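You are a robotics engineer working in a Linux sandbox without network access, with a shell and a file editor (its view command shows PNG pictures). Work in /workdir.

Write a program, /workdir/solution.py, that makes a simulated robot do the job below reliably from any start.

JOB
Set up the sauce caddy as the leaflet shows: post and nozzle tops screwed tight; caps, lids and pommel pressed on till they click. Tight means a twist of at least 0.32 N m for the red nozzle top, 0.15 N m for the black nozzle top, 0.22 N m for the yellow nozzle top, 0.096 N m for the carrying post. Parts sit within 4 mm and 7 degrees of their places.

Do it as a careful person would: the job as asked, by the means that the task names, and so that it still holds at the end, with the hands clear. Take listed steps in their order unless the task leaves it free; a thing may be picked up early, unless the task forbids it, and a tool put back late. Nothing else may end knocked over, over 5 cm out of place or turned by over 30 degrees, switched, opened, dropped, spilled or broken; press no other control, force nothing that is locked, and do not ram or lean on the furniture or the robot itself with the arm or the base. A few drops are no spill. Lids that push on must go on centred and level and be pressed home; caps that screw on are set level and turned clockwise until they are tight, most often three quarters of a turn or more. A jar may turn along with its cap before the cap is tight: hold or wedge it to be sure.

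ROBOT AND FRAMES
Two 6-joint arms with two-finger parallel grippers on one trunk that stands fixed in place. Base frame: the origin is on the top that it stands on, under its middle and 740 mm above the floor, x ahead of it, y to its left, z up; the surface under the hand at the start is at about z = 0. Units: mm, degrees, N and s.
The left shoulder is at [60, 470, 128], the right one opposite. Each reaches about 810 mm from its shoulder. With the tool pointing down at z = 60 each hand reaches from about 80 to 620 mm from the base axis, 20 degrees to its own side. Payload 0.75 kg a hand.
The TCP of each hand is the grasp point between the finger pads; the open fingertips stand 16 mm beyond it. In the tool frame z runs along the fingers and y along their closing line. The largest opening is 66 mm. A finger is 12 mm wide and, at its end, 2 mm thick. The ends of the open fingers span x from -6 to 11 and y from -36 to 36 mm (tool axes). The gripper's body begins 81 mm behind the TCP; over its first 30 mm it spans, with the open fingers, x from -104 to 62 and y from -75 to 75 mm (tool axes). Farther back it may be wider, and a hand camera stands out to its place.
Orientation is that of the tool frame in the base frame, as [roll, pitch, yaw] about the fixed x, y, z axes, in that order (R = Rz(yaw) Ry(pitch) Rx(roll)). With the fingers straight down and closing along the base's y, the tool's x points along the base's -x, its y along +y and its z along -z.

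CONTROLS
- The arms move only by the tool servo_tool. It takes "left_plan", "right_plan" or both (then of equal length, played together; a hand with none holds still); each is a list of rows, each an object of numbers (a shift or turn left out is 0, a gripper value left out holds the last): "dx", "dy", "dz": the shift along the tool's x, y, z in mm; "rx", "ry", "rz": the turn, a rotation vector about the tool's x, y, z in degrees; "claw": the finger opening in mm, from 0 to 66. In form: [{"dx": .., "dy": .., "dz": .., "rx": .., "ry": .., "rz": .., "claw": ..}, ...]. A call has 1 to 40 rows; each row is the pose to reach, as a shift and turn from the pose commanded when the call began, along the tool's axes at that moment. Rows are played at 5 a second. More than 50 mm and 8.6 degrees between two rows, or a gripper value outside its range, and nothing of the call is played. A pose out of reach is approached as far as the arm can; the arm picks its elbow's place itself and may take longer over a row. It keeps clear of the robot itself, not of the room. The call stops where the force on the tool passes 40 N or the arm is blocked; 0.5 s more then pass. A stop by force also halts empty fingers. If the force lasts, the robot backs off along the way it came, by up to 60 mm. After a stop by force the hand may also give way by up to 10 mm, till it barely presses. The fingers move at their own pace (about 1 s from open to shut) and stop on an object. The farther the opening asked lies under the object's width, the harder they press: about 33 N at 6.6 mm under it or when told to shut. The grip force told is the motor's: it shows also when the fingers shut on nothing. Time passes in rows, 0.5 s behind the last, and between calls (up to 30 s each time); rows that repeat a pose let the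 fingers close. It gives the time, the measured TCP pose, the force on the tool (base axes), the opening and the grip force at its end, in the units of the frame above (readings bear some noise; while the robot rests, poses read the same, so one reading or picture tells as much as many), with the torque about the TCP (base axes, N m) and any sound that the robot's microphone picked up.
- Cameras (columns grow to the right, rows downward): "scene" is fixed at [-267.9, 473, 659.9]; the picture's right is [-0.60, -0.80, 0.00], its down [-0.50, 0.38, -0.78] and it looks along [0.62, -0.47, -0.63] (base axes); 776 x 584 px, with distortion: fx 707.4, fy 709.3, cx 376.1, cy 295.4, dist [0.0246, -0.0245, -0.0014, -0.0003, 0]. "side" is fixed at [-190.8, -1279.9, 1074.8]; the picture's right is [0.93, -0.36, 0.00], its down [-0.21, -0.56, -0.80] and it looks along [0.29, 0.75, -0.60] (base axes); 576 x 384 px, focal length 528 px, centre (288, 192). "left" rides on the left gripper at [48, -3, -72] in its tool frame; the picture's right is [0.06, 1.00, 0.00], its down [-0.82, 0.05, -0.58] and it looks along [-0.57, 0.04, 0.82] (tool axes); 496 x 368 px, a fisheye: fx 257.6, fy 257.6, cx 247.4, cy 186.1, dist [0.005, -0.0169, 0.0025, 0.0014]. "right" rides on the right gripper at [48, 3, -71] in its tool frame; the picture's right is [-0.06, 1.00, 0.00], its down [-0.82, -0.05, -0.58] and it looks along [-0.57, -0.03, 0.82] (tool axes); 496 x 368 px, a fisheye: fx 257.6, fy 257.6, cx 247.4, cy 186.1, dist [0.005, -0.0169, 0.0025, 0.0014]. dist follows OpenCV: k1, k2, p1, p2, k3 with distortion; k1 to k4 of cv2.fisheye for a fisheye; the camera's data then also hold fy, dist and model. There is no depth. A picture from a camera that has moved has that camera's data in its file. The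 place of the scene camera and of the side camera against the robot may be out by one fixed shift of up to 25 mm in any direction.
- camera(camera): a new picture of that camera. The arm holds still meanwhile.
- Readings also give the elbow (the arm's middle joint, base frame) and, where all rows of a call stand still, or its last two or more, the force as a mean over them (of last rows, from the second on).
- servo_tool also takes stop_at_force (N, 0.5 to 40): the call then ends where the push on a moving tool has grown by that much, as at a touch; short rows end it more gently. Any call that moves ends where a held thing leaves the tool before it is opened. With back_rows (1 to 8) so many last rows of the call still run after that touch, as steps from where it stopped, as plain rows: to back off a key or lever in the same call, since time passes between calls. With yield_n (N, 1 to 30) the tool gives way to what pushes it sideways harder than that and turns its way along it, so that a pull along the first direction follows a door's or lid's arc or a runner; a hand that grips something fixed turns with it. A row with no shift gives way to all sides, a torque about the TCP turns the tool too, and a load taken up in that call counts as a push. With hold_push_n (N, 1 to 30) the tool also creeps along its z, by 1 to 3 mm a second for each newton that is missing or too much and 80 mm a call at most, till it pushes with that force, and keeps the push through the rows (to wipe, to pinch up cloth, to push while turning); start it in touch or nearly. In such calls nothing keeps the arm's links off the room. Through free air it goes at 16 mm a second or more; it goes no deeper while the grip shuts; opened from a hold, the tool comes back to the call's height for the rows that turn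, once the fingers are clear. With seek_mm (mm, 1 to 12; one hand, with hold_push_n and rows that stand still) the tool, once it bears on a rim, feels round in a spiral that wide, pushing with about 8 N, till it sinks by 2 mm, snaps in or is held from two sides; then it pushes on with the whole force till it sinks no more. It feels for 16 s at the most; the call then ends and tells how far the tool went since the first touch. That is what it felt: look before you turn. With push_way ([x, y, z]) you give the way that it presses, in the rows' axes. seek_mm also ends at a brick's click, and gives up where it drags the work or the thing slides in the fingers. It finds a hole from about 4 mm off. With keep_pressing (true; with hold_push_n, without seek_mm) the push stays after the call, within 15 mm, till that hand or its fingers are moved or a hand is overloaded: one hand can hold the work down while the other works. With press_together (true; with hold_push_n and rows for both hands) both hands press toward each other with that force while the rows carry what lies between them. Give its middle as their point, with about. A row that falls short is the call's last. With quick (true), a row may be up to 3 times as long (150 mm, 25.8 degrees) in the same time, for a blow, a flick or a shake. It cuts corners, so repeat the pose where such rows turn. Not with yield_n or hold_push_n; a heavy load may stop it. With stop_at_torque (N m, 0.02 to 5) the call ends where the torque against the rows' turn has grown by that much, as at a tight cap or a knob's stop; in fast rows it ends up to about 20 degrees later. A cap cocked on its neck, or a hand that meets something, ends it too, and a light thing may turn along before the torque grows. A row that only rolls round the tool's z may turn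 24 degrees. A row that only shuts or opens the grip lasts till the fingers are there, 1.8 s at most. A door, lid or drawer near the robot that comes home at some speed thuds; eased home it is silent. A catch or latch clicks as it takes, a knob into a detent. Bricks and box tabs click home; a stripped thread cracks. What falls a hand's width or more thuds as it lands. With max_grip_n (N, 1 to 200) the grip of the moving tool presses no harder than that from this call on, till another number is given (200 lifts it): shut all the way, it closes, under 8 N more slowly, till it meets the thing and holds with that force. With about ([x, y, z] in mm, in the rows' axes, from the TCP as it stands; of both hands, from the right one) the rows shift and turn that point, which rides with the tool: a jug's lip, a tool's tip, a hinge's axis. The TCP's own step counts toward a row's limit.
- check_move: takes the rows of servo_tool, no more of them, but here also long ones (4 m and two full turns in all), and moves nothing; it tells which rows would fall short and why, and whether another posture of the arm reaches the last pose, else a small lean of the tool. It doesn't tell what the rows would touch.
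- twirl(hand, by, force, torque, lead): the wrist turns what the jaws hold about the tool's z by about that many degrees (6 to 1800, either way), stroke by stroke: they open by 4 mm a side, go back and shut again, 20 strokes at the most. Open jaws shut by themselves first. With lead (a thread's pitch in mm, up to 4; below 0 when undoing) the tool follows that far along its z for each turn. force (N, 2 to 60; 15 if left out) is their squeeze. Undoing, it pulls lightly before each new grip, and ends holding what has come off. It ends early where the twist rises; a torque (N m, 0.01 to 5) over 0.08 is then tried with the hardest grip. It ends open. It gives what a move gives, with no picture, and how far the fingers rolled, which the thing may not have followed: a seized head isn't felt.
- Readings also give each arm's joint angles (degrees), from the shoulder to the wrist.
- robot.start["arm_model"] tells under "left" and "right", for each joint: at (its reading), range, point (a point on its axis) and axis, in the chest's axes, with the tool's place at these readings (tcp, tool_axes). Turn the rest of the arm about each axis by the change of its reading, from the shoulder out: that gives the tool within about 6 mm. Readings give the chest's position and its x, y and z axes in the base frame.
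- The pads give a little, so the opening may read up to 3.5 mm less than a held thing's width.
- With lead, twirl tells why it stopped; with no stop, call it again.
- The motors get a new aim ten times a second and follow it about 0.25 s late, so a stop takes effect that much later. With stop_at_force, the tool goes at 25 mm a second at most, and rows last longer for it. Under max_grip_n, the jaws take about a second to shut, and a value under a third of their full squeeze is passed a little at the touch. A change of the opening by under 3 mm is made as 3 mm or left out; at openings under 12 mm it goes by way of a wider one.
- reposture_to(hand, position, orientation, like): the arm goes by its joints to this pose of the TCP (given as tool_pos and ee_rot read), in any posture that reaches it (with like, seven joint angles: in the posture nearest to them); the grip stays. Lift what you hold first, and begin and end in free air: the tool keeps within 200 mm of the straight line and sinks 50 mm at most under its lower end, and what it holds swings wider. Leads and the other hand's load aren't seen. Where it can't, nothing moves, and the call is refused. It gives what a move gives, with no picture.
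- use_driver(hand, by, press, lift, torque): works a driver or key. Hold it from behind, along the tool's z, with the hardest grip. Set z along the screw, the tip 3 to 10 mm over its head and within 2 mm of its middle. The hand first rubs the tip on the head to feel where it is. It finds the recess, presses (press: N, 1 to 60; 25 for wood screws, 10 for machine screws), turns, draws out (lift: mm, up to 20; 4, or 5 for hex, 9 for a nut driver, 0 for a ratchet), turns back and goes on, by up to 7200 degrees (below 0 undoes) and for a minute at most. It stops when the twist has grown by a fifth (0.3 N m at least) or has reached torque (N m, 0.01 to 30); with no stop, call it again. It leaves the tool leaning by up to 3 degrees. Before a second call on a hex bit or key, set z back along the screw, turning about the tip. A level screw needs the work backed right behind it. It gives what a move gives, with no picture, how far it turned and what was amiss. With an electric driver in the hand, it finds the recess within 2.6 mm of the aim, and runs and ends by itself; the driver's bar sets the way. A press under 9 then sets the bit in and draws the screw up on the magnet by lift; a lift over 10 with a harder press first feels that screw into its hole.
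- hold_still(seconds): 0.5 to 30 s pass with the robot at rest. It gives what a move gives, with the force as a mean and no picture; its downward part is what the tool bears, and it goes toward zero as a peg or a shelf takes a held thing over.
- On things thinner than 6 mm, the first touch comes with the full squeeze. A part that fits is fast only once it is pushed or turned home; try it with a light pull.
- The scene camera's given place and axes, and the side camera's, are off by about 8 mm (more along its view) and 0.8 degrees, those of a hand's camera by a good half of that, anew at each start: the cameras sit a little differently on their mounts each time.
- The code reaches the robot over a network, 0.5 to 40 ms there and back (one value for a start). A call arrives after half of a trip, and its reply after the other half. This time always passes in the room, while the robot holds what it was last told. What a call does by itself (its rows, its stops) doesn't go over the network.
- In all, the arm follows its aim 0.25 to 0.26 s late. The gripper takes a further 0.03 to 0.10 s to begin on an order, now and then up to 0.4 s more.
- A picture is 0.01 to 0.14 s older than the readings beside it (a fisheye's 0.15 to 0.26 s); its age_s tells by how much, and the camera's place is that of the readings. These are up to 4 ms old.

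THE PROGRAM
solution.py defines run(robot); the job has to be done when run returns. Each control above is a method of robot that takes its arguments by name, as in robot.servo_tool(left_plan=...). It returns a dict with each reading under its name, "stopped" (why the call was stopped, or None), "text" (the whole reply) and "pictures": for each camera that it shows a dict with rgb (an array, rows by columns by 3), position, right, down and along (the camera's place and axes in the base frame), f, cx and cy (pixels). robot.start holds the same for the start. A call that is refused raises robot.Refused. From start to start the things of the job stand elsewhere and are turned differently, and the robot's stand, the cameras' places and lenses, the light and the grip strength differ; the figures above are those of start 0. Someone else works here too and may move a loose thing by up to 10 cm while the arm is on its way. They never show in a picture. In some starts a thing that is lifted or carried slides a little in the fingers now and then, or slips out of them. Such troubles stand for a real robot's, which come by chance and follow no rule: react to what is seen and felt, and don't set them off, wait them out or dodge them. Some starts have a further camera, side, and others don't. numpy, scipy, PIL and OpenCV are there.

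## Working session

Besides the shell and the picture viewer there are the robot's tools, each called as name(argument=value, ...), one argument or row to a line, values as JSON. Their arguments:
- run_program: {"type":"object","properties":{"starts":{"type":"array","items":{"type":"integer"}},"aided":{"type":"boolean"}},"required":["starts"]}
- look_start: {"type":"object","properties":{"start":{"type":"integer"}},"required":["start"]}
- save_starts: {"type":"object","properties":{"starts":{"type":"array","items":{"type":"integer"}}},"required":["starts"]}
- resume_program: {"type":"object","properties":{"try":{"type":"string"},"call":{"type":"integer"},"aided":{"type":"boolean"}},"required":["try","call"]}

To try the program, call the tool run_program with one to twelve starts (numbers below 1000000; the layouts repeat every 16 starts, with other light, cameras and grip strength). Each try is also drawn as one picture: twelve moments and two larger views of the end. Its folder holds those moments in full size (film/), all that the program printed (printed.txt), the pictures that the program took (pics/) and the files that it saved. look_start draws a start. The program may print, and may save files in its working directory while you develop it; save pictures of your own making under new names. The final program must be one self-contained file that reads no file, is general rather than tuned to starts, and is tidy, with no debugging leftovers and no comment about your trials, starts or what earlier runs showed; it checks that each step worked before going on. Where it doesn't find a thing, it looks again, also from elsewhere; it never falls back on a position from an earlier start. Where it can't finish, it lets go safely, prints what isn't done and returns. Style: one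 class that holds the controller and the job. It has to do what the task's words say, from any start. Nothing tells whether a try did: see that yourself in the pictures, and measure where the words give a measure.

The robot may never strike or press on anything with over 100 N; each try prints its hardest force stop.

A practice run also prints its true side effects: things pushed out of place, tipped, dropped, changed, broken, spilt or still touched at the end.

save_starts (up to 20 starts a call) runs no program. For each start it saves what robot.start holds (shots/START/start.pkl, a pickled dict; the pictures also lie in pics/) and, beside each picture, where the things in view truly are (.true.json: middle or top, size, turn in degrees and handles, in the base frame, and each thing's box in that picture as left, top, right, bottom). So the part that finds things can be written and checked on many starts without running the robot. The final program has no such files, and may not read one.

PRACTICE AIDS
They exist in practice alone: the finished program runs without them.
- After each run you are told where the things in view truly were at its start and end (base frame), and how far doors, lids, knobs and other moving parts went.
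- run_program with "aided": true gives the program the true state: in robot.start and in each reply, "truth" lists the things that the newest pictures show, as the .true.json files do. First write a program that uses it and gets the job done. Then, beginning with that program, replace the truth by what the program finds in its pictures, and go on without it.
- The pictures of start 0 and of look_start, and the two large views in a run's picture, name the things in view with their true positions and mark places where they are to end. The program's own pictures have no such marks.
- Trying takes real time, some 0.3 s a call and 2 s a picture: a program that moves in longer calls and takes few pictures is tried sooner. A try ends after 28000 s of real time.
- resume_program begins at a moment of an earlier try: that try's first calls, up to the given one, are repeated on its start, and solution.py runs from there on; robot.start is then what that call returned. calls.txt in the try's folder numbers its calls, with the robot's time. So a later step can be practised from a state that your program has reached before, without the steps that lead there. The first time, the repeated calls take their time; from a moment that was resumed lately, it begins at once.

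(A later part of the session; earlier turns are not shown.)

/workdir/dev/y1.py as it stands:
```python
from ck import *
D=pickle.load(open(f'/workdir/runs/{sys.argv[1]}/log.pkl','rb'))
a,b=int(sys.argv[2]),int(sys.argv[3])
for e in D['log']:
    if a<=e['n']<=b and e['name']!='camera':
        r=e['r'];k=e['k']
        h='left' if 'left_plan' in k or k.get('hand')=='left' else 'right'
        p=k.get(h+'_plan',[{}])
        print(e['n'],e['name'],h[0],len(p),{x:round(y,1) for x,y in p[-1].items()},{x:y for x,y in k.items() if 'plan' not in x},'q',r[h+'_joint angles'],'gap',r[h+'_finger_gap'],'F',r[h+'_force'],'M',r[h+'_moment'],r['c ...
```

```bash
cd /workdir/dev; cat > t36.py <<'E'
import sys,re,collections
T=collections.defaultdict(list)
for run in sys.argv[1:]:
    cur=None
    for l in open(f'/workdir/runs/{run}/out.txt'):
        m=re.match(r'>mount ([a-z ]+) \[',l)
        if m: cur=m.group(1);T[cur].append([run.split('start')[1],0])
        if l.startswith('   entered'): T[cur][-1][1]+=1
for k,v in T.items(): print(f'{k:14}',' '.join(f'{s}:{n}' for s,n in v if n))
E
python t36.py 037_start{0,3,6,7,9,12,14,15}; for s in 3 14; do sed -n '/>mount green lid/,/MARK green_lid/p' ../runs/037_start$s/out.txt | cut -c1-150; done;  sed -n '/>mount yellow nozzle/,/MARK yellow_nozzle/p' ../runs/037_start12/out.txt | cut -c1-150; python y1.py 037_start6 444 444
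```

```text
post           0:1 3:1 6:1 7:1 9:1 12:1 14:1 15:1
yellow bottle  0:1 3:1 6:1 7:1 9:1 12:1 14:1 15:4
black bottle   0:1 3:1 6:1 7:1 9:1 12:1 14:1 15:2
red bottle     0:1 3:1 6:1 7:1 9:1 12:1 14:1 15:1
yellow nozzle  0:1 3:1 6:3 7:3 9:1 12:12 12:1 14:7 15:7
black nozzle   0:12 0:12 0:12 0:12 0:12 0:12 0:1 3:4 6:8 7:1 9:2 12:4 14:1 15:2
red nozzle     0:1 3:1 7:1 9:3 12:1 14:1 15:6
yellow cap     0:2 3:1 7:1 9:1 12:1 14:1 15:2
red cap        0:1 3:1 7:1 9:1 12:1 14:1 15:1
green pot      0:1 3:2 7:2 9:1 12:1 14:1 15:1
orange pot     0:1 3:1 7:1 9:1 12:1 14:8 15:1
blue pot       0:1 3:1 7:1 9:1 12:1 14:1 15:3
green lid      0:1 3:12 3:1 7:2 9:1 12:1 14:12 14:1 15:2
orange lid     0:1 3:3 7:1 9:1 12:3 14:4 15:2
blue lid       0:1 3:1 7:1 9:4 12:3 14:1 15:1
first spoon    0:1 3:1 7:1 9:1 12:1 14:1 15:1
second spoon   0:2 3:3 7:1 9:1 14:2 15:1
third spoon    0:2 3:3 7:4 9:12 15:1
pommel         0:1 3:1 7:1 9:1 12:1 14:1 15:1
black cap      3:1 7:1 9:1 12:1 14:1 15:1
>mount green lid [710] t=1038.8
  >take green lid {cost=6.42 hand=right grip=<[ 2.6  0.7 17.7] z[-11.5  -3.1 -56. ]> gap=66.00 goal=<[-52.2 122.6  50. ] z[-0.   0.  57.3]>} [710] t=1
    refit green lid -> True 0.97 <[ -64.9 -332.8    9.3] z[-0.   0.  57.3]> [712]
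    refit green lid -> True 0.98 <[ -64.6 -332.8    8.5] z[-0.   0.  57.3]> [715]
  take green lid -> True  [718]
  check_hold right -> 0.93 <[-0.9  0.6 17. ] z[ 12.1  -0.  -56. ]> [721]
  sight green pot -> 0.77 <[-51.4 123.1  15. ] z[ 0.  -0.  57.3]> [721]
   entered [0. 0. 0.] [-0.2  0.4  7. ]
   entered [ 0.  -0.4  0. ] [1.  0.2 7. ]
   entered [-0.4 -0.4  0. ] [1.  0.5 7.2]
  check_hold right -> 0.93 <[-0.9  0.6 17. ] z[ 12.1  -0.  -56. ]> [741]
  sight green pot -> 0.73 <[-51.4 123.5  15. ] z[ 0.  -0.  57.3]> [741]
   entered [-0.8 -0.8  0. ] [1.3 1.3 7.3]
   entered [-0.8 -0.8  0. ] [1.3 0.3 6.9]
   entered [-1.2 -0.4  0. ] [0.6 0.8 7.1]
  check_hold right -> 0.93 <[-0.9  0.7 17. ] z[ 12.1  -0.  -56. ]> [765]
  sight green pot -> 0.76 <[-51.2 123.1  15. ] z[ 0.  -0.  57.3]> [765]
   entered [-0.8 -1.2  0. ] [1.1 1.1 6.9]
   entered [-0.8 -1.2  0. ] [1. 1. 7.]
   entered [-1.2 -1.2  0. ] [0.8 0.2 7.1]
  check_hold right -> 0.91 <[-0.9  0.7 17. ] z[ 12.1  -0.  -56. ]> [787]
  sight green pot -> 0.74 <[-51.3 123.   15. ] z[ 0.  -0.  57.3]> [787]
   entered [-2.  0.  0.] [0.6 0.4 7.1]
   entered [0. 2. 0.] [ 0.2 -0.2  7.2]
   entered [-1.2 -1.6  0. ] [ 2.1 -0.1  7. ]
!mount green lid Trouble('the green lid does not go in') [809]
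green lid: the green lid does not go in
>recover green lid [809] t=1136.9
MARK trouble809 call 809 t=1136.9
      check_hold right -> 0.97 <[-1.   0.6 17.1] z[ 12.  -0. -56.]> [812]
      refit green lid -> True 0.98 <[-180.2  -96.3   -0.5] z[-0.   0.  57.3]> [816]
    set_down right -> None  [816]
  put_aside right -> None  [816]
  find green lid -> None <[-180.3  -96.1   -0. ] z[-0.   0.  57.3]> [818]
recover green lid -> None  [818]
>mount green lid [818] t=1148.5
  >take green lid {cost=6.43 hand=right grip=<[-2.7 -0.  17.7] z[ 11.9   0.  -56. ]> gap=66.00 goal=<[-51.4 122.7  50. ] z[-0.  -0.  57.3]>} [818] t=1
    refit green lid -> True 0.93 <[-179.9  -96.2   -0.4] z[-0.  -0.  57.3]> [820]
    refit green lid -> True 0.63 <[-180.   -96.2   -0.1] z[-0.  -0.  57.3]> [822]
  take green lid -> True  [824]
  check_hold right -> 0.90 <[-0.8  0.5 19.1] z[ 12.1  -0.  -56. ]> [826]
  sight green pot -> 0.79 <[-51.4 123.2  15. ] z[ 0.  -0.  57.3]> [826]
   entered [0. 0. 0.] [1.5 0.1 6.3]
   press 6 [0.  0.7 6.3] [-0.7, 1.0, 10.9] False
   press 11 [ 1.5 -2.6  6.2] [-2.9, -10.7, 8.5] False
   press 16 [ 1.  -2.9  5.6] [1.7, 0.3, 15.2] False
   [835 servo_tool] heard: snap
   press 21 [-1.4 -4.3 -2.5] [3.6, 6.5, 15.8] True
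  sight green lid -> 0.59 <[-52.4 121.1  50. ] z[ 0.   0.  57.3]> [839]
MARK green_lid call 839 t=1171.6
>mount green lid [675] t=996.8
  >take green lid {cost=8.25 hand=right grip=<[ 0.   4.7 16.9] z[ -0.  -23.3 -52.3]> gap=66.00 goal=<[-50.2 123.3  49.9] z[ 0.   0.  57.3]>} [675] t=9
    refit green lid -> True 0.97 <[ -20.8 -449.2    0.5] z[-0.   0.  57.3]> [677]
    refit green lid -> True 0.98 <[ -20.5 -448.8   -0.3] z[-0.   0.  57.3]> [679]
  take green lid -> True  [681]
  check_hold right -> 0.92 <[-2.9  0.9 16.3] z[ 23.5  -0.  -52.3]> [683]
  sight green pot -> 0.83 <[-50.4 123.4  14.9] z[-0.   0.  57.3]> [683]
   entered [0. 0. 0.] [-0.1  1.1  9.1]
   entered [ 0.  -0.4  0. ] [0.4 2.3 8.8]
   entered [ 0.  -0.4  0. ] [-0.7 -0.4  8.6]
  check_hold right -> 0.96 <[-2.8  0.9 16.1] z[ 23.5  -0.  -52.3]> [708]
  sight green pot -> 0.77 <[-49.5 121.6  14.9] z[-0.   0.  57.3]> [708]
   entered [ 0.4 -0.4  0. ] [0.5 2.  8.8]
   entered [ 0.4 -0.4  0. ] [0.5 1.8 8.5]
   entered [ 0.4 -0.4  0. ] [0.5 2.3 8.4]
  check_hold right -> 0.96 <[-2.8  0.9 15.7] z[ 23.5  -0.  -52.3]> [729]
  sight green pot -> 0.76 <[-48.9 121.6  14.9] z[-0.   0.  57.3]> [729]
   entered [ 0.4 -0.4  0. ] [-0.3  1.7  8.4]
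   entered [ 0.4 -0.4  0. ] [0.2 1.9 8.4]
   entered [ 0.4 -0.4  0. ] [-0.5  1.3  7.9]
  check_hold right -> 0.94 <[-2.8  0.9 15.6] z[ 23.5  -0.  -52.3]> [754]
  sight green pot -> 0.75 <[-49.4 121.4  14.9] z[-0.   0.  57.3]> [754]
   entered [ 0.8 -0.8  0. ] [0.5 0.6 8.4]
   entered [ 0.  -0.8  0. ] [1.1 1.1 8.4]
   entered [ 0.  -0.8  0. ] [0.3 1.3 7.9]
!mount green lid Trouble('the green lid does not go in') [777]
green lid: the green lid does not go in
>recover green lid [777] t=1092.9
MARK trouble777 call 777 t=1092.9
      check_hold right -> 0.92 <[-2.8  0.9 15.5] z[ 23.5  -0.  -52.3]> [780]
      refit green lid -> True 0.73 <[-165.6 -116.     0.2] z[ 0.  -0.  57.3]> [784]
    set_down right -> None  [784]
  put_aside right -> None  [784]
  find green lid -> None <[-164.3 -115.7   -0. ] z[-0.   0.  57.3]> [786]
recover green lid -> None  [786]
>mount green lid [786] t=1106.0
  >take green lid {cost=5.66 hand=left grip=<[-0.8  1.5 17.9] z[  6.  -10.3 -56. ]> gap=66.00 goal=<[-49.9 121.6  49.9] z[-0.   0.  57.3]>} [786] t=11
    refit green lid -> True 0.92 <[-164.1 -117.9    0.1] z[-0.   0.  57.3]> [789]
    refit green lid -> True 0.88 <[-164.6 -117.4    0.4] z[-0.   0.  57.3]> [792]
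  take green lid -> True  [794]
  check_hold left -> 0.93 <[ 2.4  0.8 16.7] z[-11.9  -0.  -56.1]> [796]
  sight green pot -> 0.62 <[-51.  120.9  14.9] z[-0.   0.  57.3]> [796]
   entered [0. 0. 0.] [-0.8 -0.3  3.8]
   press 6 [0.  0.1 2.4] [1.0, -1.7, 5.4] False
   press 11 [-0.3  0.8  1.9] [2.5, -4.1, 9.0] False
   [802 servo_tool] heard: snap
   press 16 [-0.4  1.5  1.6] [4.2, -6.7, 9.2] True
  sight green lid -> 0.62 <[-50.6 119.7  49.9] z[ 0.   0.  57.3]> [806]
MARK green_lid call 806 t=1133.0
>mount yellow nozzle [249] t=398.5
  hand_over yellow nozzle -> {cost=11.93 hand=left grip=<[-2.4  4.1 17.4] z[ 11.7 -20.2 -52.3]> gap=62.00 goal=<[-224.1 -160.6    0. ] z[-0.   0.  57.
  >take yellow nozzle {cost=15.01 hand=left grip=<[-1.2  4.6 17.4] z[  6.  -22.5 -52.3]> gap=62.00 goal=<[ 49.7 -40.2 117.1] z[-0.  -0.  57.3]>} [249]
    refit yellow nozzle -> True 0.98 <[ 63.1 269.2   9. ] z[-0.   0.  57.3]> [251]
    refit yellow nozzle -> True 0.73 <[ 63.2 268.9   8.8] z[ 0.   0.  57.3]> [253]
  take yellow nozzle -> True  [257]
  check_hold left -> 0.98 <[-1.   0.8 18.3] z[ 23.    0.  -52.5]> [260]
  sight yellow bottle -> 0.78 <[ 49.4 -39.5  15.1] z[-0.  -0.  57.3]> [260]
   entered [0. 0. 0.] [ 1.9 -2.8 11.8]
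   entered [0. 0. 0.] [ 1.8 -1.9 11.7]
   entered [0. 0. 0.] [ 0.9 -0.8 12. ]
  check_hold left -> 0.97 <[-0.9  0.8 18.3] z[ 23.    0.  -52.5]> [285]
  sight yellow bottle -> 0.75 <[ 49.5 -39.2  15.1] z[-0.  -0.  57.3]> [285]
   entered [-0.4  0.   0. ] [ 1.4 -0.7 10.3]
   entered [-0.4  0.4  0. ] [ 1.  -2.1 12.1]
   entered [-0.4  0.4  0. ] [ 2.1 -2.9 11.9]
  check_hold left -> 0.99 <[-0.9  0.8 18.3] z[ 23.    0.  -52.5]> [308]
  sight yellow bottle -> 0.79 <[ 49.5 -39.8  15.1] z[-0.  -0.  57.3]> [308]
   entered [-0.4  0.4  0. ] [ 2.7 -3.6 12.1]
   entered [-0.4  0.4  0. ] [ 2.7 -3.3 11.6]
   entered [-0.4  0.4  0. ] [ 1.2 -3.  12.3]
  check_hold left -> 0.98 <[-1.   0.8 18.6] z[ 23.    0.  -52.5]> [321]
  sight yellow bottle -> 0.79 <[ 49.5 -39.8  15.1] z[-0.  -0.  57.3]> [321]
   entered [-0.4  0.4  0. ] [ 1.2 -2.5 11.5]
   entered [-0.4  0.4  0. ] [-0.2 -0.9 11.5]
   entered [0.  0.8 0. ] [ 1.1 -3.8 11.4]
!mount yellow nozzle Trouble('the yellow nozzle does not go in') [346]
yellow nozzle: the yellow nozzle does not go in
>recover yellow nozzle [346] t=496.4
MARK trouble346 call 346 t=496.4
      check_hold left -> 0.99 <[-1.1  0.8 18.8] z[ 23.    0.  -52.5]> [349]
      refit yellow nozzle -> True 0.98 <[-61.  259.4   9. ] z[ 0.   0.  57.3]> [353]
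    set_down left -> None  [353]
  put_aside left -> None  [353]
  find yellow nozzle -> None <[-61.3 258.    9. ] z[ 0.   0.  57.3]> [355]
recover yellow nozzle -> None  [355]
>mount yellow nozzle [355] t=508.7
  hand_over yellow nozzle -> {cost=14.29 hand=left grip=<[ 3.3  1.9 17.8] z[-20.2 -11.7 -52.3]> gap=62.00 goal=<[-164.  -160.6    0. ] z[-0.   0.  57.
  >take yellow nozzle {cost=12.19 hand=left grip=<[-4.1 -2.4 17.4] z[ 20.2  11.7 -52.3]> gap=62.00 goal=<[ 50.  -39.5 117.1] z[ 0.   0.  57.3]>} [355]
    refit yellow nozzle -> True 0.97 <[-60.8 259.7   8.9] z[ 0.   0.  57.3]> [357]
    refit yellow nozzle -> True 0.98 <[-62.5 259.6   8.9] z[-0.  -0.  57.3]> [360]
  take yellow nozzle -> True  [363]
  check_hold left -> 0.95 <[-0.6  0.7 19.1] z[ 23.4   0.  -52.3]> [365]
  sight yellow bottle -> 0.79 <[ 51.2 -41.4  15.1] z[-0.  -0.  57.3]> [365]
   entered [0. 0. 0.] [-0.5 -0.9  5.8]
   down [-0.2 -0.8  5.5]
  reach_round yellow nozzle -> right  [377]
   [399 servo_tool] stopped in row 25 (right hand): the torque grew by the amount asked; the commanded pose is now the measured one
   cant 12.5 [-3.5 -0.2 -1. ] [-0.5 -0.9  0. ]
   twists [ 0. 24. 39. 32. 44.]
  sight yellow nozzle -> 0.93 <[ 47.9 -40.4 117. ] z[ 0.   0.  57.3]> [418]
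MARK yellow_nozzle call 418 t=609.5
444 servo_tool r 13 {'dx': -160.6, 'dy': 286.9, 'dz': 122.0, 'rx': 0.2, 'ry': -0.6, 'rz': 0.2} {} q [55.4, 54.8, 0.0, 13.9, -1.2, 112.2, 52.1] gap 61.6 F [-3.3, -5.4, 1.3] M [0.29, -0.08, 0.05] 646.3
```

```bash
cd /workdir; wc -l src/*.py
```

```text
  137 src/a_geo.py
  384 src/b_vision.py
  253 src/c_sense.py
  328 src/d_move.py
  414 src/e_job.py
  350 src/f_steps.py
 1866 total
```

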